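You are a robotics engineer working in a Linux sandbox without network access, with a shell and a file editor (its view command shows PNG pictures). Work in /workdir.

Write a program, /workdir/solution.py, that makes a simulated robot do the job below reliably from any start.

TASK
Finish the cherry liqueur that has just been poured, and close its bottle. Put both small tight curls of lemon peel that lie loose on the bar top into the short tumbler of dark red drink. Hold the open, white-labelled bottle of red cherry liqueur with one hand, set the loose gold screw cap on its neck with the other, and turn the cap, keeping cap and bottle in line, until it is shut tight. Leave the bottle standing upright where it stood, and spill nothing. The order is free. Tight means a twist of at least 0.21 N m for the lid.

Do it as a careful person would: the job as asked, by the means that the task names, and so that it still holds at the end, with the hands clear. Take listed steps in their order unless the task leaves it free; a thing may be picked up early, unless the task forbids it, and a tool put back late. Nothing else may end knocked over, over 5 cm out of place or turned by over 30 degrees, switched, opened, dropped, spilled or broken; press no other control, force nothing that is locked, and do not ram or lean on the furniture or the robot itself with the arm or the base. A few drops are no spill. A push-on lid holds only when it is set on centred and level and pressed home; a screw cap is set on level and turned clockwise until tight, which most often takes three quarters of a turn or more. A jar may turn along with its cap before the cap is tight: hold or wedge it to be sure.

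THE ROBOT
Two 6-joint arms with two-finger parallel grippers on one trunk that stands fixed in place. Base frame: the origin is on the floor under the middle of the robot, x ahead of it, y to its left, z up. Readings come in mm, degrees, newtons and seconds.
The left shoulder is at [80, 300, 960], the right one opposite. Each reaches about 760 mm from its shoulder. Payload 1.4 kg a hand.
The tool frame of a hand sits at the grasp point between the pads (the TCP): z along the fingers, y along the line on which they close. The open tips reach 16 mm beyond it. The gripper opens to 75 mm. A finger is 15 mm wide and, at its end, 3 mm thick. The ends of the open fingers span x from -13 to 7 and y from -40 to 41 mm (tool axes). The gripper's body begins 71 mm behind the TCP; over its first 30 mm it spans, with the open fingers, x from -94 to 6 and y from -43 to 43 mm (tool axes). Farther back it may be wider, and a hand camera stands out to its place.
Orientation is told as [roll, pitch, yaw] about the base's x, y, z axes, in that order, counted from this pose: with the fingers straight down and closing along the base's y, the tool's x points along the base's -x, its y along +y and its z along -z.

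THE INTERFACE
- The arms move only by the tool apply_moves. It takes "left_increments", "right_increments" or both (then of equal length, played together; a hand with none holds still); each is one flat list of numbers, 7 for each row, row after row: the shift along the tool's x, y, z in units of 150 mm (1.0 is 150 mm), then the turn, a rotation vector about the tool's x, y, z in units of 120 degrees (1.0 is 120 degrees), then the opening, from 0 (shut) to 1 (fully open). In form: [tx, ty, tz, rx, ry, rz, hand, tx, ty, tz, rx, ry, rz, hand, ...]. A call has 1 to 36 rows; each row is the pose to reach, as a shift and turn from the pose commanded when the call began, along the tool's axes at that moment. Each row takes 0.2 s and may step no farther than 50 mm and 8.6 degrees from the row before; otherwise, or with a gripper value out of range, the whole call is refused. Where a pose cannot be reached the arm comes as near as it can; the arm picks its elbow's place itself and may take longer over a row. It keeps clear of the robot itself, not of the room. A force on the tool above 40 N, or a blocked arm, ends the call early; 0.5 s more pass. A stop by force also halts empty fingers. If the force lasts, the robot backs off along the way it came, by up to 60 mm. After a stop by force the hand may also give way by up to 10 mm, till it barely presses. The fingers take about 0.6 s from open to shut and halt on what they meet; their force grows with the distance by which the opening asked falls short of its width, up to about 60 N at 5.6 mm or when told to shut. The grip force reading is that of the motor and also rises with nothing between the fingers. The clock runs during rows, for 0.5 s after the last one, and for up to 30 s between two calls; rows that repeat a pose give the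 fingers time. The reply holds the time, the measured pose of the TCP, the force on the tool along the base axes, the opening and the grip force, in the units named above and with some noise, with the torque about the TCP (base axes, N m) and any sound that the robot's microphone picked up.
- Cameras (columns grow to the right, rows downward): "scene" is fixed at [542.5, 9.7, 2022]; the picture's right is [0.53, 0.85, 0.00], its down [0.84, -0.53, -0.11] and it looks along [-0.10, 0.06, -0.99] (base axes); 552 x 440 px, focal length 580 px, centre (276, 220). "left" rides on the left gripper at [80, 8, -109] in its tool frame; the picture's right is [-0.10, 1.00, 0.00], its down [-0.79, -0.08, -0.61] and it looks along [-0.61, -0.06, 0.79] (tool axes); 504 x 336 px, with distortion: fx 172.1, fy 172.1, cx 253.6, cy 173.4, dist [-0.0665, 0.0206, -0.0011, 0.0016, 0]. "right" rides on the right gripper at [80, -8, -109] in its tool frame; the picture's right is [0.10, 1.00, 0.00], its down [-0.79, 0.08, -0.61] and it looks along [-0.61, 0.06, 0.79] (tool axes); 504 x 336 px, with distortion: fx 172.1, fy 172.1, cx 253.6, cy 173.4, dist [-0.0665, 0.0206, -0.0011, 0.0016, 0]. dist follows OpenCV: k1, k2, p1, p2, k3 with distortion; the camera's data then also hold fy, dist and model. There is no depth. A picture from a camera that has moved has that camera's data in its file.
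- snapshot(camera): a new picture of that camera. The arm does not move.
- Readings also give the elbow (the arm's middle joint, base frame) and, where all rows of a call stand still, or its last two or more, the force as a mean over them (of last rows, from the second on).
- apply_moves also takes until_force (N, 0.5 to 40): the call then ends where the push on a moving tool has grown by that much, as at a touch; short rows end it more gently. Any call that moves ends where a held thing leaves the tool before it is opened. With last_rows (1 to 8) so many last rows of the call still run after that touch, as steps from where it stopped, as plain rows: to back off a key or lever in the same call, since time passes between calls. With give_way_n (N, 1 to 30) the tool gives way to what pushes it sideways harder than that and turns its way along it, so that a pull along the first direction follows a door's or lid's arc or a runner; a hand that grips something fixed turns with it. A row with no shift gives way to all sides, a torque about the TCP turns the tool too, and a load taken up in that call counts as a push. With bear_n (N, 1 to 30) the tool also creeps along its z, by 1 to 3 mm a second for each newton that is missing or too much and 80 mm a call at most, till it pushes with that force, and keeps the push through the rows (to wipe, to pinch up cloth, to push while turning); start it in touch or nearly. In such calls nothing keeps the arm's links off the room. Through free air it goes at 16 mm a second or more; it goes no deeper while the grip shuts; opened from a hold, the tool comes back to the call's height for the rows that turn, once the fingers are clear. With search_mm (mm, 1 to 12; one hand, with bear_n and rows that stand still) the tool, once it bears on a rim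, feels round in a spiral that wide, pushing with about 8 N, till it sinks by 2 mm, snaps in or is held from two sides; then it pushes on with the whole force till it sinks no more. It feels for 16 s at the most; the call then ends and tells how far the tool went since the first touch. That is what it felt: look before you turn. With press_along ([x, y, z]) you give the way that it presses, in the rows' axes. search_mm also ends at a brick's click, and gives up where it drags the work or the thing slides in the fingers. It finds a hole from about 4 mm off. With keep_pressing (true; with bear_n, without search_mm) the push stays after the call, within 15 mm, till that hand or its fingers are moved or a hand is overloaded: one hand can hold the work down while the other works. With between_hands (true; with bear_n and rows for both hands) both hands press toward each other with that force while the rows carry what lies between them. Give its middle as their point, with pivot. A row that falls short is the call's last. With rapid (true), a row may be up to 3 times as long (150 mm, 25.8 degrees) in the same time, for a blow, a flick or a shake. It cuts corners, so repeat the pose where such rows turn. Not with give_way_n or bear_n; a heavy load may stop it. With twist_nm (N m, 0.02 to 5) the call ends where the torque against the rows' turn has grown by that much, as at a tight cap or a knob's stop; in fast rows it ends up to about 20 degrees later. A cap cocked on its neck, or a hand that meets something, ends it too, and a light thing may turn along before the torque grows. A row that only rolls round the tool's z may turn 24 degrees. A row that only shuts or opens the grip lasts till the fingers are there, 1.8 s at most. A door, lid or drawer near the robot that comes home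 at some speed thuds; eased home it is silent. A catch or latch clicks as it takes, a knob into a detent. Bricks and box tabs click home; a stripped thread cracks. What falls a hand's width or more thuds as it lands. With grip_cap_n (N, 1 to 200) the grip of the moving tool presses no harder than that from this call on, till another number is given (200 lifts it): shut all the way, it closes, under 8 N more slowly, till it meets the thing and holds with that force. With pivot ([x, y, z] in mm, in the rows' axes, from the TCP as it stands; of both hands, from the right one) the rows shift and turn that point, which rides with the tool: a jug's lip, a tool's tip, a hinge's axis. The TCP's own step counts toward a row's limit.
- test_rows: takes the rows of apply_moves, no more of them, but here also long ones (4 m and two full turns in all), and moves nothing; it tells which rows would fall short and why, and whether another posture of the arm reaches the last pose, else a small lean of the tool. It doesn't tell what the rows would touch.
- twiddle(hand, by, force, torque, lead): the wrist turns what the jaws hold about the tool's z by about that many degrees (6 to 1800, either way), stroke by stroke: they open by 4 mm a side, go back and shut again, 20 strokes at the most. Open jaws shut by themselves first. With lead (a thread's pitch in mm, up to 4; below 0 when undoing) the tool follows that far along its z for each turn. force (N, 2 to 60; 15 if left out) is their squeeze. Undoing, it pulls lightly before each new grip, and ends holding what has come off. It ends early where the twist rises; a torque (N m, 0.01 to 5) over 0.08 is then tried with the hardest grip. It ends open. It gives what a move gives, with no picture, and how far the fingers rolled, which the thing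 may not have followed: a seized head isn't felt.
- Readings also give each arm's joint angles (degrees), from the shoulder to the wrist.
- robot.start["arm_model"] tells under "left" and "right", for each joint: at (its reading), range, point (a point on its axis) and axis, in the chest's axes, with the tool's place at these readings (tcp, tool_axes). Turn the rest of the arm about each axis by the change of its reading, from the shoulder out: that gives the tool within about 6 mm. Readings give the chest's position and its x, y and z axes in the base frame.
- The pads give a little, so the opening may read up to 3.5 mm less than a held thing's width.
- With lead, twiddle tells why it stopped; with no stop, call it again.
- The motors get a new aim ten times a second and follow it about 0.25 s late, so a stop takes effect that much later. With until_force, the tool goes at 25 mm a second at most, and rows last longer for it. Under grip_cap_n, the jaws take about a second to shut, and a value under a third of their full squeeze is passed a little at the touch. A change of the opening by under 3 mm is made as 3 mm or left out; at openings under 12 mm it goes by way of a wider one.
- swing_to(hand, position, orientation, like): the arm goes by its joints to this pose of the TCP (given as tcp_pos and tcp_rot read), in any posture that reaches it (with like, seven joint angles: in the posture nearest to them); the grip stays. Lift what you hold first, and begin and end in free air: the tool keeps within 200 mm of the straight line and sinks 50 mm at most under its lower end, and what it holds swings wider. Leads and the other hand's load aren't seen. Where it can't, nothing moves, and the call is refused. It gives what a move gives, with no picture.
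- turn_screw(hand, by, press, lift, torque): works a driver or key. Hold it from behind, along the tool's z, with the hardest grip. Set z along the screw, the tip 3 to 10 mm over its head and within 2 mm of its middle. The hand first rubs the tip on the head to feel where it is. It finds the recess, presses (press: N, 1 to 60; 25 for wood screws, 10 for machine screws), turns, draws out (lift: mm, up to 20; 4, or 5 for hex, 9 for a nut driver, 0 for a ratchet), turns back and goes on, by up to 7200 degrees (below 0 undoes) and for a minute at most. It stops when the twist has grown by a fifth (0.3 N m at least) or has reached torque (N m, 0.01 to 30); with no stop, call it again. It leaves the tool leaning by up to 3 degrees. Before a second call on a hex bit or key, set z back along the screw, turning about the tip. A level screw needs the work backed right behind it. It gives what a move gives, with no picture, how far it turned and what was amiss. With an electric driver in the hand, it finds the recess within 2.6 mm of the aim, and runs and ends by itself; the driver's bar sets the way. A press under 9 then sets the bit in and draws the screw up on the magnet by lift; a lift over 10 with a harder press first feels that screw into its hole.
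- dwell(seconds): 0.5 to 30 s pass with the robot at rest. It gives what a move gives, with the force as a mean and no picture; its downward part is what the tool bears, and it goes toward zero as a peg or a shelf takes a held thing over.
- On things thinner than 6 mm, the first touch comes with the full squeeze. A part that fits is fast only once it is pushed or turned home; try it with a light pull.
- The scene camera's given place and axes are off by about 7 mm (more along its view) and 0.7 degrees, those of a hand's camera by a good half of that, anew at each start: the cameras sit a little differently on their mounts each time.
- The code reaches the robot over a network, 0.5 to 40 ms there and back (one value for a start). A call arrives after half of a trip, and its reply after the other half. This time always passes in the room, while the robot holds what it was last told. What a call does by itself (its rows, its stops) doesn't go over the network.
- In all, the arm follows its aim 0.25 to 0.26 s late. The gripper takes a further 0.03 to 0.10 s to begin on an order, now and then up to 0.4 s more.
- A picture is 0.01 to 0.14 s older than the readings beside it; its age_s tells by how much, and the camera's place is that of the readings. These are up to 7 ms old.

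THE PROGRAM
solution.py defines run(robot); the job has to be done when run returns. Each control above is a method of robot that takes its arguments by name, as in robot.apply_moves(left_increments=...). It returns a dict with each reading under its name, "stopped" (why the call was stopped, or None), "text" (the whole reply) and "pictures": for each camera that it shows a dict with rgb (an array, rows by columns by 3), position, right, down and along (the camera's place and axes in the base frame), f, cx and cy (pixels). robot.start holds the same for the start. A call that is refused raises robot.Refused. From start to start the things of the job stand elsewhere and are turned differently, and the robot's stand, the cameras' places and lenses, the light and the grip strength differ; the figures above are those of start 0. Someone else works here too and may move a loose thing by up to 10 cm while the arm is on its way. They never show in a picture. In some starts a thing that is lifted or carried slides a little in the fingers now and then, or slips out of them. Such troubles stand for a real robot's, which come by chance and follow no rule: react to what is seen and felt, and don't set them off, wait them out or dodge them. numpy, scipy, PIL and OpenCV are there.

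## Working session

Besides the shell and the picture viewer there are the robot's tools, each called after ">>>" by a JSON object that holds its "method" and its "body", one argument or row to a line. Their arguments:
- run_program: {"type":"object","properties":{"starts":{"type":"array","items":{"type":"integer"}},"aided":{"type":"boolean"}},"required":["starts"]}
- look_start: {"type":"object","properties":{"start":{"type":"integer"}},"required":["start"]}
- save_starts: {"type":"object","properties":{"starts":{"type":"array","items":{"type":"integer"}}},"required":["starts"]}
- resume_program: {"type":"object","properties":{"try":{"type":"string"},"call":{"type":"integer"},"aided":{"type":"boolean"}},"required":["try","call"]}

Start 0 reads:
clock: 0.0
left_tcp_pos: [306.6, 301.8, 885.0]
left_tcp_rot: [0.1, -0.4, 0.0]
left_force: [-0.3, 0.4, 0.8]
left_moment: [0.01, 0.01, 0.01]
left_gripper_width: 74.9
left_gripper_force: 0.0
left_joint angles: [-0.3, 7.8, 0.0, 118.3, 53.5, 90.1, -0.3]
left_elbow: [116.1, 299.9, 1222.2]
right_tcp_pos: [305.3, -300.3, 884.3]
right_tcp_rot: [0.3, 0.0, 0.0]
right_force: [-0.5, -0.3, 0.3]
right_moment: [0.02, -0.03, 0.03]
right_gripper_width: 74.9
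right_gripper_force: 0.1
right_joint angles: [-0.3, 8.0, 0.0, 118.4, 53.7, 89.7, -0.2]
right_elbow: [117.0, -300.0, 1220.9]
chest position: [0.0, -0.0, 960.1]
chest axes: [[1.0, 0.0, 0.0], [0.0, 1.0, 0.0], [0.0, 0.0, 1.0]]
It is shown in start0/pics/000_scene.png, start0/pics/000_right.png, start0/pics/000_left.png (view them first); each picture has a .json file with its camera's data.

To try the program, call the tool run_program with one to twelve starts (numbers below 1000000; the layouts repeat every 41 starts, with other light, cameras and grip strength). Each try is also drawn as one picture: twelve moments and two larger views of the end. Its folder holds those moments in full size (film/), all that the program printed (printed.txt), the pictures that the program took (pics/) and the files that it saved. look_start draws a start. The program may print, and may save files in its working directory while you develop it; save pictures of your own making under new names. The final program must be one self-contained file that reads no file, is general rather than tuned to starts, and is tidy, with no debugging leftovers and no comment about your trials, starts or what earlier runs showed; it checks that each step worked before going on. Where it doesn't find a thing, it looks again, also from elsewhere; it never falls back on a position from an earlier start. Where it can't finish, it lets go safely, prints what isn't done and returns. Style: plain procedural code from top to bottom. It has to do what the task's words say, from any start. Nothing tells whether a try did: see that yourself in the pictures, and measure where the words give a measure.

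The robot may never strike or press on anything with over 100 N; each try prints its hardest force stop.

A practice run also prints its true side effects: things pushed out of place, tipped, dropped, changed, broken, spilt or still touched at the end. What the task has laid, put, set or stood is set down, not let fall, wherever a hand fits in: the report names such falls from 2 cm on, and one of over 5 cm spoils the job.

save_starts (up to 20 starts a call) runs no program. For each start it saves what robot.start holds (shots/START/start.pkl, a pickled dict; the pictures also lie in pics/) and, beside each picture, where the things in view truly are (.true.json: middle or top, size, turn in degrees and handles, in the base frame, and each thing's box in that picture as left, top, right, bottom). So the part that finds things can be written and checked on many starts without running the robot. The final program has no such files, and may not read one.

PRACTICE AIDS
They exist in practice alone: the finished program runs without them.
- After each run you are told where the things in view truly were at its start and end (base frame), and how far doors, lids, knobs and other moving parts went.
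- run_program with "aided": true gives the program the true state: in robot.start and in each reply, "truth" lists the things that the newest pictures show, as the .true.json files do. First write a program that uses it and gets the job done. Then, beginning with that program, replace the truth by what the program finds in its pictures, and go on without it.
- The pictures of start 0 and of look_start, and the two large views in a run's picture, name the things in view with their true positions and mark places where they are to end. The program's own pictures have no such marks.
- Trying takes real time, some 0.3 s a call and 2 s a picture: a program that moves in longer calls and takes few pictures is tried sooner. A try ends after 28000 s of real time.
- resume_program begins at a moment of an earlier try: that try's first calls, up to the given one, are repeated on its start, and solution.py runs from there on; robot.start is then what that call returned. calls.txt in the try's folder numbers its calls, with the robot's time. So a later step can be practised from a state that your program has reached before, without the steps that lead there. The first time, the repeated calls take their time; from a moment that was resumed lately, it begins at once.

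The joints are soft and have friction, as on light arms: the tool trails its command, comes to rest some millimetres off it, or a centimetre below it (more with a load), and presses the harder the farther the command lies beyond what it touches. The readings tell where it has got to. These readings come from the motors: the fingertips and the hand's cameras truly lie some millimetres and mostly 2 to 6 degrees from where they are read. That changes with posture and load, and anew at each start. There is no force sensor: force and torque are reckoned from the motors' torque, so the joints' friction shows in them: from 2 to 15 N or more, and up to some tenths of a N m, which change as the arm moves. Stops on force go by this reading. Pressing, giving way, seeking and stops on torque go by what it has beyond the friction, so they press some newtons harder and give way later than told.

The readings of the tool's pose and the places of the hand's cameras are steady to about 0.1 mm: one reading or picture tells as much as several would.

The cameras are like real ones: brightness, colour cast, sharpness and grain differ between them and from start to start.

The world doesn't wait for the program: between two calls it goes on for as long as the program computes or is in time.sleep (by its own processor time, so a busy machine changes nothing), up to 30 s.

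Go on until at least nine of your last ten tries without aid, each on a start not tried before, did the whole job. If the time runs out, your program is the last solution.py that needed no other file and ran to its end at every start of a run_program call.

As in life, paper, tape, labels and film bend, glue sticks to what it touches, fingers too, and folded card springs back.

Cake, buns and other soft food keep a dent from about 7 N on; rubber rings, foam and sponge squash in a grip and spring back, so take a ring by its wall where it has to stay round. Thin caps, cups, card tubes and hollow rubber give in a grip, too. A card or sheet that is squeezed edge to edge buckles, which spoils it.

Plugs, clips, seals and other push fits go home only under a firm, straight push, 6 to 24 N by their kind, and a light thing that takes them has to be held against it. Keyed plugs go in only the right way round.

```bash
cd /workdir; ls -laR . | head -50; cat start0/pics/*.json; nproc; python3 -V; python3 -c "import cv2, scipy, numpy; print(cv2.__version__, scipy.__version__, numpy.__version__)"; pip list 2>/dev/null
```

```text
.:
total 16
drwxr-xr-x  4 agent agent 4096 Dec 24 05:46 .
drwxr-xr-x 22 root  root  4096 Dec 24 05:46 ..
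drwxr-xr-x  2 agent agent 4096 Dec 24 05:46 pics
drwxr-xr-x  3 agent agent 4096 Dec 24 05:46 start0

./pics:
total 8
drwxr-xr-x 2 agent agent 4096 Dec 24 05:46 .
drwxr-xr-x 4 agent agent 4096 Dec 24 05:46 ..

./start0:
total 12
drwxr-xr-x 3 agent agent 4096 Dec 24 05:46 .
drwxr-xr-x 4 agent agent 4096 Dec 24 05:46 ..
drwxr-xr-x 2 agent agent 4096 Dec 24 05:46 pics

./start0/pics:
total 852
drwxr-xr-x 2 agent agent   4096 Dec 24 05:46 .
drwxr-xr-x 3 agent agent   4096 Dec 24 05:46 ..
-rw-r--r-- 1 agent agent    275 Jan  1  1970 000_left.json
-rw-r--r-- 1 agent agent 217805 Jan  1  1970 000_left.png
-rw-r--r-- 1 agent agent    275 Jan  1  1970 000_right.json
-rw-r--r-- 1 agent agent 223685 Jan  1  1970 000_right.png
-rw-r--r-- 1 agent agent    193 Jan  1  1970 000_scene.json
-rw-r--r-- 1 agent agent 404844 Jan  1  1970 000_scene.png
{"position": [225.7, 309.7, 994.0], "right": [0.0975, 0.9952, 0.0017], "down": [0.7828, -0.0777, 0.6174], "along": [0.6147, -0.0589, -0.7866], "f": 172.1, "cx": 253.6, "cy": 173.4, "fy": 172.1, "dist": [-0.0665, 0.0206, -0.0011, 0.0016, 0], "model": "radial", "age_s": 0.038}{"position": [225.1, -309.1, 993.2], "right": [-0.0972, 0.9953, 0.0048], "down": [0.7871, 0.0738, 0.6124], "along": [0.6092, 0.0634, -0.7905], "f": 172.1, "cx": 253.6, "cy": 173.4, "fy": 172.1, "dist": [-0.0665, 0.0206, -0.0011, 0.0016, 0], "model": "radial", "age_s": 0.047}{"position": [542.5, 9.7, 2022.0], "right": [0.5311, 0.8473, 0.0], "down": [0.8419, -0.5277, -0.1126], "along": [-0.0954, 0.0598, -0.9936], "f": 580.0, "cx": 276.0, "cy": 220.0, "age_s": 0.102}2
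Python 3.13.15
4.12.0 1.16.1 2.3.5
```

View /workdir/start0/pics/000_scene.png

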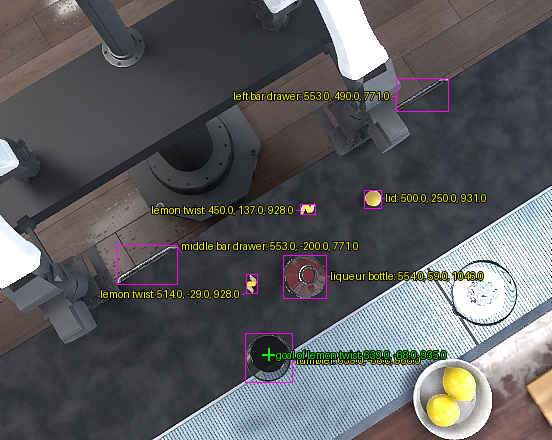

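View /workdir/start0/pics/000_left.png

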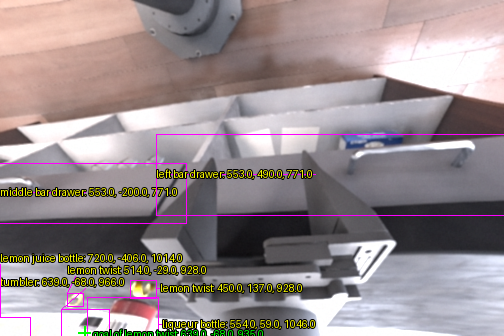

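View /workdir/start0/pics/000_right.png

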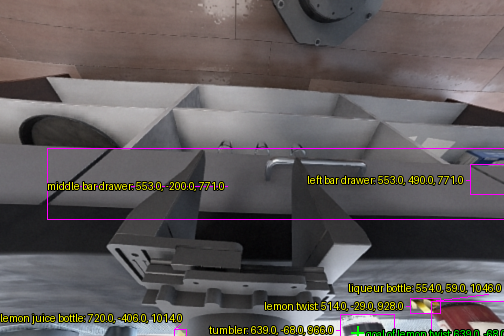

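>>> {"method": "save_starts", "body": {
  "starts": [0,1,2,3,4,5,6,7,8,9,10,11,12,13,14,15,16,17,18,19]
}}

```text
shots/0: start.pkl, pics/000_scene.true.json, pics/000_right.true.json, pics/000_left.true.json
shots/1: start.pkl, pics/000_scene.true.json, pics/000_right.true.json, pics/000_left.true.json
shots/2: start.pkl, pics/000_scene.true.json, pics/000_right.true.json, pics/000_left.true.json
shots/3: start.pkl, pics/000_scene.true.json, pics/000_right.true.json, pics/000_left.true.json
shots/4: start.pkl, pics/000_scene.true.json, pics/000_right.true.json, pics/000_left.true.json
shots/5: start.pkl, pics/000_scene.true.json, pics/000_right.true.json, pics/000_left.true.json
shots/6: start.pkl, pics/000_scene.true.json, pics/000_right.true.json, pics/000_left.true.json
shots/7: start.pkl, pics/000_scene.true.json, pics/000_right.true.json, pics/000_left.true.json
shots/8: start.pkl, pics/000_scene.true.json, pics/000_right.true.json, pics/000_left.true.json
shots/9: start.pkl, pics/000_scene.true.json, pics/000_right.true.json, pics/000_left.true.json
shots/10: start.pkl, pics/000_scene.true.json, pics/000_right.true.json, pics/000_left.true.json
shots/11: start.pkl, pics/000_scene.true.json, pics/000_right.true.json, pics/000_left.true.json
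shots/12: start.pkl, pics/000_scene.true.json, pics/000_right.true.json, pics/000_left.true.json
shots/13: start.pkl, pics/000_scene.true.json, pics/000_right.true.json, pics/000_left.true.json
shots/14: start.pkl, pics/000_scene.true.json, pics/000_right.true.json, pics/000_left.true.json
shots/15: start.pkl, pics/000_scene.true.json, pics/000_right.true.json, pics/000_left.true.json
shots/16: start.pkl, pics/000_scene.true.json, pics/000_right.true.json, pics/000_left.true.json
shots/17: start.pkl, pics/000_scene.true.json, pics/000_right.true.json, pics/000_left.true.json
shots/18: start.pkl, pics/000_scene.true.json, pics/000_right.true.json, pics/000_left.true.json
shots/19: start.pkl, pics/000_scene.true.json, pics/000_right.true.json, pics/000_left.true.json
```

>>> {"method": "look_start", "body": {
  "start": 1
}}

```text
clock: 0.0
left_tcp_pos: [398.0, 298.7, 884.8]
left_tcp_rot: [0.1, -0.2, -0.5]
left_force: [0.9, 0.3, 0.6]
left_moment: [-0.01, 0.01, -0.01]
left_gripper_width: 75.0
left_gripper_force: 0.1
left_joint angles: [0.3, 26.8, 0.0, 93.2, 59.7, 90.1, -0.2]
left_elbow: [199.0, 298.8, 1196.3]
right_tcp_pos: [396.9, -298.2, 884.2]
right_tcp_rot: [0.3, 0.1, 0.5]
right_force: [-0.4, 0.4, -0.3]
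right_moment: [0.04, -0.02, 0.01]
right_gripper_width: 75.0
right_gripper_force: 0.0
right_joint angles: [0.2, 26.8, 0.0, 93.3, 59.9, 89.7, -0.3]
right_elbow: [198.9, -299.1, 1196.1]
chest position: [0.2, -0.1, 960.0]
chest axes: [[1.0, 0.0, 0.0], [0.0, 1.0, 0.0], [0.0, 0.0, 1.0]]
pictures: runs/002_start1/pics/000_scene.png, runs/002_start1/pics/000_right.png, runs/002_start1/pics/000_left.png
```

```bash
cd /workdir; cat shots/0/pics/000_scene.true.json; echo; python3 -c "
import pickle
d=pickle.load(open('shots/0/start.pkl','rb'))
for k,v in d.items():
    if k=='pictures':
        for c,p in v.items(): print(c,{a:(b.shape if hasattr(b,'shape') and b.ndim==3 else b) for a,b in p.items()})
    else: print(k,':',v)
"; ls shots/0/pics
```

```text
{"time_s": 0.0, "things": [{"name": "lemon twist", "centre": [514.0, -29.0, 928.0], "size": [31.0, 16.0, 16.0], "yaw": -52.0, "tilt": 163, "foot_top_z": [918.0, 938.0], "box": [246, 274, 257, 293]}, {"name": "tumbler", "centre": [639.0, -68.0, 966.0], "size": [80.0, 78.0, 92.0], "yaw": 12.0, "tilt": 0, "foot_top_z": [920.0, 1012.0], "box": [245, 333, 292, 382]}, {"name": "lemon twist", "centre": [450.0, 137.0, 928.0], "size": [31.0, 16.0, 16.0], "yaw": -115.0, "tilt": 166, "foot_top_z": [918.0, 938.0], "box": [300, 204, 315, 214]}, {"name": "liqueur bottle", "centre": [554.0, 59.0, 1046.0], "size": [72.0, 72.0, 253.0], "yaw": 72.0, "tilt": 0, "foot_top_z": [920.0, 1173.0], "box": [283, 255, 326, 298]}, {"name": "lid", "centre": [500.0, 250.0, 931.0], "size": [32.0, 32.0, 22.0], "yaw": 90.0, "tilt": 0, "foot_top_z": [920.0, 942.0], "box": [364, 190, 381, 208]}, {"name": "middle bar drawer", "centre": [553.0, -200.0, 771.0], "handles": [[355.0, -200.0, 795.0]], "moves": "slides", "axis": [-1.0, 0.0, 0.0], "now": 0.0, "shut_open":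 [0.0, 320.0], "box": [117, 245, 177, 284]}, {"name": "left bar drawer", "centre": [553.0, 490.0, 771.0], "handles": [[355.0, 490.0, 795.0]], "moves": "slides", "axis": [-1.0, 0.0, 0.0], "now": 0.0, "shut_open": [0.0, 320.0], "box": [396, 78, 448, 111]}, {"name": "lemon juice bottle", "centre": [720.0, -406.0, 1014.0], "size": [53.0, 53.0, 188.0], "yaw": 100.0, "tilt": 0, "foot_top_z": [920.0, 1108.0]}]}
stopped : None
text : clock: 0.0
left_tcp_pos: [306.6, 301.8, 885.0]
left_tcp_rot: [0.1, -0.4, 0.0]
left_force: [-0.3, 0.4, 0.8]
left_moment: [0.01, 0.01, 0.01]
left_gripper_width: 74.9
left_gripper_force: 0.0
left_joint angles: [-0.3, 7.8, 0.0, 118.3, 53.5, 90.1, -0.3]
left_elbow: [116.1, 299.9, 1222.2]
right_tcp_pos: [305.3, -300.3, 884.3]
right_tcp_rot: [0.3, 0.0, 0.0]
right_force: [-0.5, -0.3, 0.3]
right_moment: [0.02, -0.03, 0.03]
right_gripper_width: 74.9
right_gripper_force: 0.1
right_joint angles: [-0.3, 8.0, 0.0, 118.4, 53.7, 89.7, -0.2]
right_elbow: [117.0, -300.0, 1220.9]
chest position: [0.0, -0.0, 960.1]
chest axes: [[1.0, 0.0, 0.0], [0.0, 1.0, 0.0], [0.0, 0.0, 1.0]]
clock : 0.0
left_tcp_pos : [306.6, 301.8, 885.0]
left_tcp_rot : [0.1, -0.4, 0.0]
left_force : [-0.3, 0.4, 0.8]
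left_moment : [0.01, 0.01, 0.01]
left_gripper_width : 74.9
left_gripper_force : 0.0
left_joint angles : [-0.3, 7.8, 0.0, 118.3, 53.5, 90.1, -0.3]
left_elbow : [116.1, 299.9, 1222.2]
right_tcp_pos : [305.3, -300.3, 884.3]
right_tcp_rot : [0.3, 0.0, 0.0]
right_force : [-0.5, -0.3, 0.3]
right_moment : [0.02, -0.03, 0.03]
right_gripper_width : 74.9
right_gripper_force : 0.1
right_joint angles : [-0.3, 8.0, 0.0, 118.4, 53.7, 89.7, -0.2]
right_elbow : [117.0, -300.0, 1220.9]
chest position : [0.0, -0.0, 960.1]
chest axes : [[1.0, 0.0, 0.0], [0.0, 1.0, 0.0], [0.0, 0.0, 1.0]]
scene {'position': array([ 542.5,    9.7, 2022. ]), 'right': array([0.5311, 0.8473, 0.    ]), 'down': array([ 0.8419, -0.5277, -0.1126]), 'along': array([-0.0954,  0.0598, -0.9936]), 'f': 580.0, 'cx': 276.0, 'cy': 220.0, 'age_s': 0.102, 'rgb': (440, 552, 3)}
right {'position': array([ 225.1, -309.1,  993.2]), 'right': array([-0.0972,  0.9953,  0.0048]), 'down': array([0.7871, 0.0738, 0.6124]), 'along': array([ 0.6092,  0.0634, -0.7905]), 'f': 172.1, 'cx': 253.6, 'cy': 173.4, 'fy': 172.1, 'dist': array([-0.0665,  0.0206, -0.0011,  0.0016,  0.    ]), 'model': 'radial', 'age_s': 0.047, 'rgb': (336, 504, 3)}
left {'position': array([225.7, 309.7, 994. ]), 'right': array([0.0975, 0.9952, 0.0017]), 'down': array([ 0.7828, -0.0777,  0.6174]), 'along': array([ 0.6147, -0.0589, -0.7866]), 'f': 172.1, 'cx': 253.6, 'cy': 173.4, 'fy': 172.1, 'dist': array([-0.0665,  0.0206, -0.0011,  0.0016,  0.    ]), 'model': 'radial', 'age_s': 0.038, 'rgb': (336, 504, 3)}
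arm_model : {'left': {'at': [-0.29, 7.83, 0.0, 118.28, 53.52, 90.1, -0.3], 'range': [[-148.0, 173.0], [-88.0, 118.0], [0.0, 0.0], [2.0, 175.0], [-88.0, 88.0], [2.0, 178.0], [-118.0, 118.0]], 'point': [[60.0, 300.0, -40.9], [80.0, 300.1, 0.0], [80.0, 300.1, 0.0], [116.0, 300.3, 261.5], [349.3, 301.4, 165.6], [389.2, 301.7, 91.9], [350.0, 301.5, 56.3]], 'axis': [[0.0, 0.0, -1.0], [-0.0051, 1.0, 0.0], [0.0, 0.0, 0.0], [-0.0051, 1.0, 0.0], [-0.0051, 1.0, 0.0], [1.0, 0.0051, 0.0065], [-0.0064, -0.0017, 1.0]], 'slides': [False, False, False, False, False, False, False], 'tcp': [306.8, 301.8, -75.0], 'tool_axes': [[-1.0, 0.0002, -0.0064], [0.0002, 1.0, 0.0017], [0.0064, 0.0017, -1.0]]}, 'right': {'at': [-0.25, 7.96, 0.0, 118.4, 53.66, 89.67, -0.21], 'range': [[-148.0, 173.0], [-88.0, 118.0], [0.0, 0.0], [2.0, 175.0], [-88.0, 88.0], [2.0, 178.0], [-118.0, 118.0]], 'point': [[60.0, -300.0, -40.9], [80.0, -300.1, 0.0], [80.0, -300.1, 0.0], [116.6, -300.2, 261.5], [349.4, -301.2, 164.5], [388.9, -301.4, 90.5], [349.4, -301.1, 55.2]], 'axis': [[0.0, 0.0, 1.0], [0.0044, 1.0, 0.0], [0.0, 0.0, 0.0], [0.0044, 1.0, 0.0], [0.0044, 1.0, 0.0], [-1.0, 0.0044, 0.0003], [-0.0003, 0.0057, -1.0]], 'slides': [False, False, False, False, False, False, False], 'tcp': [305.4, -300.3, -75.7], 'tool_axes': [[-1.0, 0.0007, 0.0003], [0.0007, 1.0, 0.0057], [-0.0003, 0.0057, -1.0]]}}
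000_left.json
000_left.png
000_left.true.json
000_right.json
000_right.png
000_right.true.json
000_scene.json
000_scene.png
000_scene.true.json
```

>>> {"method": "save_starts", "body": {
  "starts": [20,21,22,23,24,25,26,27,28,29,30,31,32,33,34,35,36,37,38,39]
}}

```text
shots/20: start.pkl, pics/000_scene.true.json, pics/000_right.true.json, pics/000_left.true.json
shots/21: start.pkl, pics/000_scene.true.json, pics/000_right.true.json, pics/000_left.true.json
shots/22: start.pkl, pics/000_scene.true.json, pics/000_right.true.json, pics/000_left.true.json
shots/23: start.pkl, pics/000_scene.true.json, pics/000_right.true.json, pics/000_left.true.json
shots/24: start.pkl, pics/000_scene.true.json, pics/000_right.true.json, pics/000_left.true.json
shots/25: start.pkl, pics/000_scene.true.json, pics/000_right.true.json, pics/000_left.true.json
shots/26: start.pkl, pics/000_scene.true.json, pics/000_right.true.json, pics/000_left.true.json
shots/27: start.pkl, pics/000_scene.true.json, pics/000_right.true.json, pics/000_left.true.json
shots/28: start.pkl, pics/000_scene.true.json, pics/000_right.true.json, pics/000_left.true.json
shots/29: start.pkl, pics/000_scene.true.json, pics/000_right.true.json, pics/000_left.true.json
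shots/30: start.pkl, pics/000_scene.true.json, pics/000_right.true.json, pics/000_left.true.json
shots/31: start.pkl, pics/000_scene.true.json, pics/000_right.true.json, pics/000_left.true.json
shots/32: start.pkl, pics/000_scene.true.json, pics/000_right.true.json, pics/000_left.true.json
shots/33: start.pkl, pics/000_scene.true.json, pics/000_right.true.json, pics/000_left.true.json
shots/34: start.pkl, pics/000_scene.true.json, pics/000_right.true.json, pics/000_left.true.json
shots/35: start.pkl, pics/000_scene.true.json, pics/000_right.true.json, pics/000_left.true.json
shots/36: start.pkl, pics/000_scene.true.json, pics/000_right.true.json, pics/000_left.true.json
shots/37: start.pkl, pics/000_scene.true.json, pics/000_right.true.json, pics/000_left.true.json
shots/38: start.pkl, pics/000_scene.true.json, pics/000_right.true.json, pics/000_left.true.json
shots/39: start.pkl, pics/000_scene.true.json, pics/000_right.true.json, pics/000_left.true.json
```

```bash
cd /workdir; cat > summ.py <<'E'
import json,pickle,numpy as np,glob,os
from PIL import Image
for s in range(40):
    t=json.load(open(f'shots/{s}/pics/000_scene.true.json'))['things']
    d=pickle.load(open(f'shots/{s}/start.pkl','rb'))
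    o=[]
    for x in t:
        if 'drawer' in x['name']: 
            if 'middle' in x['name']: o.append('drw%s'%x['handles'][0][0])
            continue
        o.append('%s %s%s'%(x['name'].replace('lemon twist','T').replace('liqueur bottle','B'),[int(v) for v in x['centre']], '' if 'box' in x else '(nb)')+(' %s y%d t%d'%([int(v) for v in x['size']],x['yaw'],x['tilt']) if 'twist' in x['name'] else ' %s'%[int(v) for v in x['size']]))
    print(s,d['left_tcp_pos'],np.round(d['pictures']['scene']['position']),d['pictures']['scene']['f'],'\n    ',' | '.join(sorted(o)))
for k in range(0,40,12):
    ims=[pickle.load(open(f'shots/{s}/start.pkl','rb'))['pictures']['scene']['rgb'] for s in range(k,min(k+12,40))]
    while len(ims)<12: ims.append(ims[0]*0)
    Image.fromarray(np.vstack([np.hstack(ims[i:i+4]) for i in (0,4,8)])).save(f'pics/m{k}.png')
E
python3 summ.py
```

```text
0 [306.6, 301.8, 885.0] [ 542.   10. 2022.] 580.0 
     B [554, 59, 1046] [72, 72, 253] | T [450, 137, 928] [31, 16, 16] y-115 t166 | T [514, -29, 928] [31, 16, 16] y-52 t163 | drw355.0 | lemon juice bottle [720, -406, 1014](nb) [53, 53, 188] | lid [500, 250, 931] [32, 32, 22] | tumbler [639, -68, 966] [80, 78, 92]Traceback (most recent call last):
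  File "/workdir/summ.py", line 11, in <module>
    o.append('%s %s%s'%(x['name'].replace('lemon twist','T').replace('liqueur bottle','B'),[int(v) for v in x['centre']], '' if 'box' in x else '(nb)')+(' %s y%d t%d'%([int(v) for v in x['size']],x['yaw'],x['tilt']) if 'twist' in x['name'] else ' %s'%[int(v) for v in x['size']]))
                                                                                                                                                                                                                                                                            ~^^^^^^^^
KeyError: 'size'
```

View /workdir/pics/m0.png

```text
The path /workdir/pics/m0.png does not exist. Please provide a valid path.
```

```bash
cd /workdir; sed -i "s/if 'drawer' in x\['name'\]: /if 'size' not in x:/" summ.py; python3 summ.py; cat shots/*/pics/*.true.json | grep -o '"name": "[^"]*"' | sort | uniq -c
```

```text
0 [306.6, 301.8, 885.0] [ 542.   10. 2022.] 580.0 
     B [554, 59, 1046] [72, 72, 253] | T [450, 137, 928] [31, 16, 16] y-115 t166 | T [514, -29, 928] [31, 16, 16] y-52 t163 | drw355.0 | lemon juice bottle [720, -406, 1014](nb) [53, 53, 188] | lid [500, 250, 931] [32, 32, 22] | tumbler [639, -68, 966] [80, 78, 92]
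1 [398.0, 298.7, 884.8] [ 395. -451. 2279.] 604.4 
     B [668, 123, 1046] [72, 72, 253] | T [542, -75, 928] [31, 16, 16] y-40 t164 | T [571, -168, 928] [31, 16, 16] y-95 t166 | drw455.0 | lemon juice bottle [820, -356, 1014] [53, 53, 188] | lid [600, 300, 931] [32, 32, 22] | tumbler [740, -7, 966] [80, 78, 92]
2 [397.3, 298.0, 886.0] [ 482.  158. 1997.] 581.2 
     B [519, 116, 1046] [72, 72, 253] | T [534, -1, 928] [31, 16, 16] y50 t166 | T [595, -90, 928] [31, 16, 16] y52 t164 | drw455.0 | lemon juice bottle [820, -356, 1014] [53, 53, 188] | lid [600, 300, 931] [32, 32, 22] | tumbler [676, 70, 966] [80, 78, 92]
3 [394.7, 298.6, 889.4] [ 204.   -3. 2330.] 604.4 
     B [747, 94, 1046] [72, 72, 253] | T [613, -75, 928] [31, 16, 16] y-78 t166 | T [624, 25, 928] [31, 16, 16] y52 t166 | drw505.0 | lid [650, 200, 931] [32, 32, 22] | tumbler [757, -111, 966] [80, 78, 92]
4 [302.3, 300.1, 886.8] [ 632.  236. 1965.] 598.6 
     B [427, -37, 1046] [72, 72, 253] | T [525, -149, 928] [31, 16, 16] y-46 t164 | T [593, -254, 928] [31, 16, 16] y-56 t164 | drw355.0 | lid [500, 150, 931] [32, 32, 22] | tumbler [428, -237, 966] [80, 78, 92]
5 [302.8, 299.7, 886.2] [ 648.   23. 2017.] 593.3 
     B [668, 7, 1046] [72, 72, 253] | T [493, -255, 928] [31, 16, 16] y-5 t166 | T [546, 1, 928] [31, 16, 16] y-39 t166 | drw355.0 | lemon juice bottle [720, -406, 1014] [53, 53, 188] | lid [500, 250, 931] [32, 32, 22] | tumbler [493, -92, 966] [80, 78, 92]
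6 [394.7, 300.6, 886.2] [ 560.  153. 1990.] 475.5 
     B [533, 129, 1046] [72, 72, 253] | T [603, 60, 928] [31, 16, 16] y-57 t166 | T [660, -199, 928] [31, 16, 16] y117 t166 | drw455.0 | lemon juice bottle [820, -356, 1014] [53, 53, 188] | lid [600, 300, 931] [32, 32, 22] | tumbler [527, -108, 966] [80, 78, 92]
7 [397.4, 300.7, 884.7] [ 592.    6. 2008.] 572.0 
     B [577, 19, 1046] [72, 72, 253] | T [516, -28, 928] [31, 16, 16] y48 t166 | T [548, -127, 928] [31, 16, 16] y32 t166 | drw455.0 | lid [600, 250, 931] [32, 32, 22] | tumbler [700, -89, 966] [80, 78, 92]
8 [304.3, 300.2, 885.0] [ 422.  -77. 2031.] 604.4 
     B [549, 200, 1046] [72, 72, 253] | T [491, -16, 928] [31, 16, 16] y-35 t172 | T [595, 55, 928] [31, 16, 16] y155 t164 | drw405.0 | lid [550, 300, 931] [32, 32, 22] | tumbler [644, -48, 966] [80, 78, 92]
9 [397.0, 302.0, 885.5] [ 186.  474. 1797.] 453.6 
     B [520, 168, 1046] [72, 72, 253] | T [555, -192, 928] [31, 16, 16] y-159 t150 | T [557, 5, 928] [31, 16, 16] y-22 t166 | drw455.0 | lemon juice bottle [820, -406, 1014] [53, 53, 188] | lid [600, 250, 931] [32, 32, 22] | tumbler [691, -87, 966] [80, 78, 92]
10 [397.3, 302.4, 885.9] [ 733.  137. 2014.] 602.0 
     B [770, 158, 1046] [72, 72, 253] | T [602, 40, 928] [31, 16, 16] y142 t166 | T [692, -269, 928] [31, 16, 16] y-20 t166 | drw505.0 | lid [650, 300, 931] [32, 32, 22] | tumbler [688, -22, 966] [80, 78, 92]
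11 [398.4, 299.3, 885.7] [ 510.  -72. 2031.] 429.4 
     B [742, 233, 1046] [72, 72, 253] | T [583, 139, 928] [31, 16, 16] y-112 t166 | T [642, -239, 928] [31, 16, 16] y3 t166 | drw455.0 | lemon juice bottle [820, -356, 1014] [53, 53, 188] | lid [600, 300, 931] [32, 32, 22] | tumbler [747, -104, 966] [80, 78, 92]
12 [305.4, 300.3, 887.0] [ 155.  632. 1676.] 430.7 
     B [536, 177, 1046] [72, 72, 253] | T [496, -204, 928] [31, 16, 16] y67 t166 | T [606, 0, 928] [31, 16, 16] y98 t166 | drw405.0 | lid [550, 300, 931] [32, 32, 22] | tumbler [676, -103, 966] [80, 78, 92]
13 [396.4, 301.8, 885.3] [ 576.   70. 2020.] 517.5 
     B [579, 105, 1046] [72, 72, 253] | T [611, -156, 928] [31, 16, 16] y64 t166 | T [709, -269, 928] [31, 16, 16] y73 t166 | drw505.0 | lid [650, 250, 931] [32, 32, 22] | tumbler [686, -59, 966] [80, 78, 92]
14 [397.0, 302.7, 885.9] [ -52.  406. 1675.] 604.4 
     B [602, 200, 1046] [72, 72, 253] | T [585, 102, 928] [31, 16, 16] y-142 t166 | T [620, -158, 928] [31, 16, 16] y-77 t166 | drw455.0 | lemon juice bottle [820, -356, 1014] [53, 53, 188] | tumbler [607, -17, 966] [80, 78, 92]
15 [308.8, 299.2, 885.2] [ 649.  203. 1959.] 515.2 
     B [608, 242, 1046] [72, 72, 253] | T [443, -173, 928] [31, 16, 16] y49 t166 | T [522, 31, 928] [31, 16, 16] y-163 t166 | drw355.0 | lemon juice bottle [720, -406, 1014] [53, 53, 188] | lid [500, 250, 931] [32, 32, 22] | tumbler [610, -13, 966] [80, 78, 92]
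16 [307.0, 298.3, 885.5] [ 149.   -0. 2097.] 537.8 
     B [662, -116, 1046] [72, 72, 253] | T [484, -134, 928] [31, 16, 16] y-55 t166 | T [558, -491, 928] [31, 16, 16] y-94 t166 | drw355.0 | lid [500, 50, 931] [32, 32, 22] | tumbler [419, -256, 966] [80, 78, 92]
17 [305.6, 300.9, 885.4] [ -98.  841. 1863.] 604.4 
     B [537, 60, 1046] [72, 72, 253] | T [481, -30, 928] [31, 16, 16] y95 t166 | T [572, -144, 928] [31, 16, 16] y-43 t166 | drw355.0 | lid [500, 150, 931] [32, 32, 22] | tumbler [463, -212, 966] [80, 78, 92]
18 [396.9, 302.0, 885.1] [ 635.   91. 2104.] 574.0 
     B [683, 121, 1046] [72, 72, 253] | T [493, 62, 928] [31, 16, 16] y-138 t166 | T [540, -344, 928] [31, 16, 16] y14 t166 | drw455.0 | lid [600, 200, 931] [32, 32, 22] | tumbler [752, -168, 966] [80, 78, 92]
19 [392.3, 300.1, 890.3] [ 602.   96. 2036.] 595.9 
     B [615, 36, 1046] [72, 72, 253] | T [623, -186, 928] [31, 16, 16] y25 t166 | T [789, -206, 928] [31, 16, 16] y117 t166 | drw505.0 | lid [650, 200, 931] [32, 32, 22] | tumbler [722, -109, 966] [80, 78, 92]
20 [397.3, 302.5, 889.3] [ 628.  157. 1993.] 591.4 
     B [625, 107, 1046] [72, 72, 253] | T [571, 18, 928] [31, 16, 16] y100 t164 | T [628, -262, 928] [31, 16, 16] y13 t166 | drw505.0 | lid [650, 200, 931] [32, 32, 22] | tumbler [669, -119, 966] [80, 78, 92]
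21 [307.6, 300.0, 1033.0] [ 520.   67. 2052.] 604.4 
     B [539, 48, 1046] [72, 72, 253] | T [393, -196, 928] [31, 16, 16] y-91 t166 | T [487, -75, 928] [31, 16, 16] y-158 t166 | drw305.0 | lemon juice bottle [670, -456, 1014] [53, 53, 188] | lemon reamer [705, 275, 951](nb) [122, 119, 63] | lid [450, 200, 931] [32, 32, 22] | tumbler [638, -63, 966] [80, 78, 92]
22 [398.0, 302.7, 885.0] [  91.  748. 2010.] 604.4 
     B [706, 22, 1046] [72, 72, 253] | T [575, -55, 928] [31, 16, 16] y-1 t166 | drw455.0 | lemon juice bottle [820, -406, 1014] [53, 53, 188] | lid [600, 250, 931] [32, 32, 22] | tumbler [593, -107, 966] [80, 78, 92]
23 [395.4, 299.6, 887.2] [ 894.  679. 1580.] 552.1 
     B [731, 76, 1046] [72, 72, 253] | T [549, 105, 928] [31, 16, 16] y-105 t166 | T [576, -166, 928] [31, 16, 16] y23 t166 | drw505.0 | lid [650, 250, 931] [32, 32, 22] | tumbler [645, -228, 966] [80, 78, 92]
24 [398.1, 297.1, 885.5] [ 727.  -82. 2004.] 604.4 
     B [676, 232, 1046] [72, 72, 253] | T [604, -109, 928] [31, 16, 16] y122 t166 | T [607, 96, 928] [31, 16, 16] y7 t166 | drw455.0 | lemon juice bottle [820, -356, 1014](nb) [53, 53, 188] | lid [600, 300, 931] [32, 32, 22] | tumbler [716, 23, 966] [80, 78, 92]
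25 [299.4, 244.0, 884.8] [ 350. -146. 2109.] 550.4 
     B [414, 603, 1046] [72, 72, 253] | T [418, 341, 928] [31, 16, 16] y-93 t166 | T [535, 197, 928] [31, 16, 16] y21 t164 | drw463.0 | lid [247, 601, 931] [32, 32, 22] | tumbler [559, 385, 966] [80, 78, 92]
26 [397.7, 300.1, 885.9] [ 749.   50. 2117.] 604.4 
     B [719, 41, 1046] [72, 72, 253] | T [530, -179, 928] [31, 16, 16] y-67 t164 | T [683, -371, 928] [31, 16, 16] y20 t166 | lid [600, 200, 931] [32, 32, 22] | tumbler [584, -265, 966] [80, 78, 92]
27 [307.4, 302.5, 884.8] [ 351.   10. 2033.] 584.6 
     B [490, 10, 1046] [72, 72, 253] | T [509, -118, 928] [31, 16, 16] y-102 t166 | T [539, -319, 928] [31, 16, 16] y10 t166 | drw355.0 | lemon juice bottle [720, -406, 1014] [53, 53, 188] | lid [500, 250, 931] [32, 32, 22] | tumbler [633, -167, 966] [80, 78, 92]
28 [396.6, 301.0, 885.3] [ 168. -109. 2312.] 604.4 
     B [756, 113, 1046] [72, 72, 253] | T [491, -105, 928] [31, 16, 16] y-157 t166 | T [561, 49, 928] [31, 16, 16] y55 t166 | drw455.0 | lemon juice bottle [820, -356, 1014] [53, 53, 188] | lid [600, 300, 931] [32, 32, 22] | tumbler [616, 68, 966] [80, 78, 92]
29 [307.0, 300.3, 884.7] [ 541.   13. 2027.] 569.3 
     B [486, -1, 1046] [72, 72, 253] | T [585, 3, 928] [31, 16, 16] y77 t166 | T [637, -277, 928] [31, 16, 16] y110 t166 | drw405.0 | lid [550, 300, 931] [32, 32, 22] | tumbler [532, -172, 966] [80, 78, 92]
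30 [307.8, 302.6, 884.7] [ 458.  187. 1990.] 604.4 
     B [428, 136, 1046] [72, 72, 253] | T [492, 154, 928] [31, 16, 16] y-162 t166 | T [612, -98, 928] [31, 16, 16] y-145 t166 | drw355.0 | lemon juice bottle [720, -406, 1014] [53, 53, 188] | lid [500, 250, 931] [32, 32, 22] | tumbler [500, -72, 966] [80, 78, 92]
31 [393.9, 299.6, 887.3] [ 606. -638. 1686.] 418.3 
     B [562, 138, 1046] [72, 72, 253] | T [498, -113, 928](nb) [31, 16, 16] y2 t166 | T [554, -276, 928] [31, 16, 16] y-174 t166 | drw455.0 | lemon juice bottle [820, -406, 1014](nb) [53, 53, 188] | lid [600, 250, 931] [32, 32, 22] | tumbler [530, -182, 966] [80, 78, 92]
32 [396.8, 300.2, 885.5] [ 589.  -91. 2008.] 604.4 
     B [716, 78, 1046] [72, 72, 253] | T [513, 41, 928] [31, 16, 16] y-163 t164 | T [568, -251, 928] [31, 16, 16] y95 t166 | drw455.0 | lemon juice bottle [820, -406, 1014](nb) [53, 53, 188] | lid [600, 250, 931] [32, 32, 22] | tumbler [590, -65, 966] [80, 78, 92]
33 [397.3, 299.2, 884.1] [  41.    8. 1504.] 276.8 
     B [684, -20, 1046] [72, 72, 253] | T [490, -138, 928] [31, 16, 16] y-175 t166 | T [537, -205, 928] [31, 16, 16] y-87 t166 | drw455.0 | empty swing-top bottle [796, 395, 1014] [53, 53, 188] | lid [600, 150, 931] [32, 32, 22] | tumbler [572, -24, 966] [80, 78, 92]
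34 [308.6, 300.7, 884.9] [ 138.   31. 1976.] 501.8 
     B [648, -126, 1046] [72, 72, 253] | T [416, -261, 928] [31, 16, 16] y54 t166 | T [438, -310, 928] [31, 16, 16] y52 t166 | drw355.0 | honey jar [745, 359, 968] [70, 70, 96] | lid [500, -50, 931] [32, 32, 22] | tumbler [572, -269, 966] [80, 78, 92]
35 [398.0, 301.2, 884.9] [ 236.    8. 1973.] 604.4 
     B [543, 116, 1046] [72, 72, 253] | T [528, -83, 928] [31, 16, 16] y76 t164 | T [553, -243, 928] [31, 16, 16] y8 t166 | drw455.0 | lid [600, 250, 931] [32, 32, 22] | tumbler [644, -28, 966] [80, 78, 92]
36 [397.8, 299.7, 884.9] [ 714.  191. 1980.] 520.7 
     B [743, 165, 1046] [72, 72, 253] | T [510, -158, 928] [31, 16, 16] y-122 t166 | T [527, 42, 928] [31, 16, 16] y152 t164 | drw455.0 | lemon juice bottle [820, -356, 1014] [53, 53, 188] | lid [600, 300, 931] [32, 32, 22] | tumbler [682, -20, 966] [80, 78, 92]
37 [398.1, 299.5, 886.0] [ 570.  108. 1999.] 548.3 
     B [557, 160, 1046] [72, 72, 253] | T [531, -229, 928] [31, 16, 16] y-112 t166 | T [552, 45, 928] [31, 16, 16] y93 t166 | drw455.0 | lemon juice bottle [820, -406, 1014] [53, 53, 188] | lid [600, 250, 931] [32, 32, 22] | tumbler [645, -79, 966] [80, 78, 92]
38 [397.7, 300.9, 885.0] [ 572.  171. 1990.] 558.9 
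     B [585, 137, 1046] [72, 72, 253] | T [516, 18, 928] [31, 16, 16] y0 t166 | T [688, -224, 928] [31, 16, 16] y133 t166 | drw455.0 | lid [600, 250, 931] [32, 32, 22] | tumbler [662, -12, 966] [80, 78, 92]
39 [306.3, 299.9, 884.6] [ 378.  677. 1696.] 604.4 
     B [518, -34, 1046] [72, 72, 253] | T [431, -42, 928] [31, 16, 16] y115 t166 | T [442, -139, 928] [31, 16, 16] y-141 t166 | drw355.0 | lid [500, 150, 931] [32, 32, 22] | tumbler [675, -130, 966] [80, 78, 92]
      3 "name": "empty swing-top bottle lever"
      3 "name": "empty swing-top bottle"
      3 "name": "honey jar"
    117 "name": "left bar drawer"
     21 "name": "lemon juice bottle stopper"
     57 "name": "lemon juice bottle"
      3 "name": "lemon reamer"
    237 "name": "lemon twist"
    117 "name": "lid"
    120 "name": "liqueur bottle"
    117 "name": "middle bar drawer"
    120 "name": "tumbler"
```

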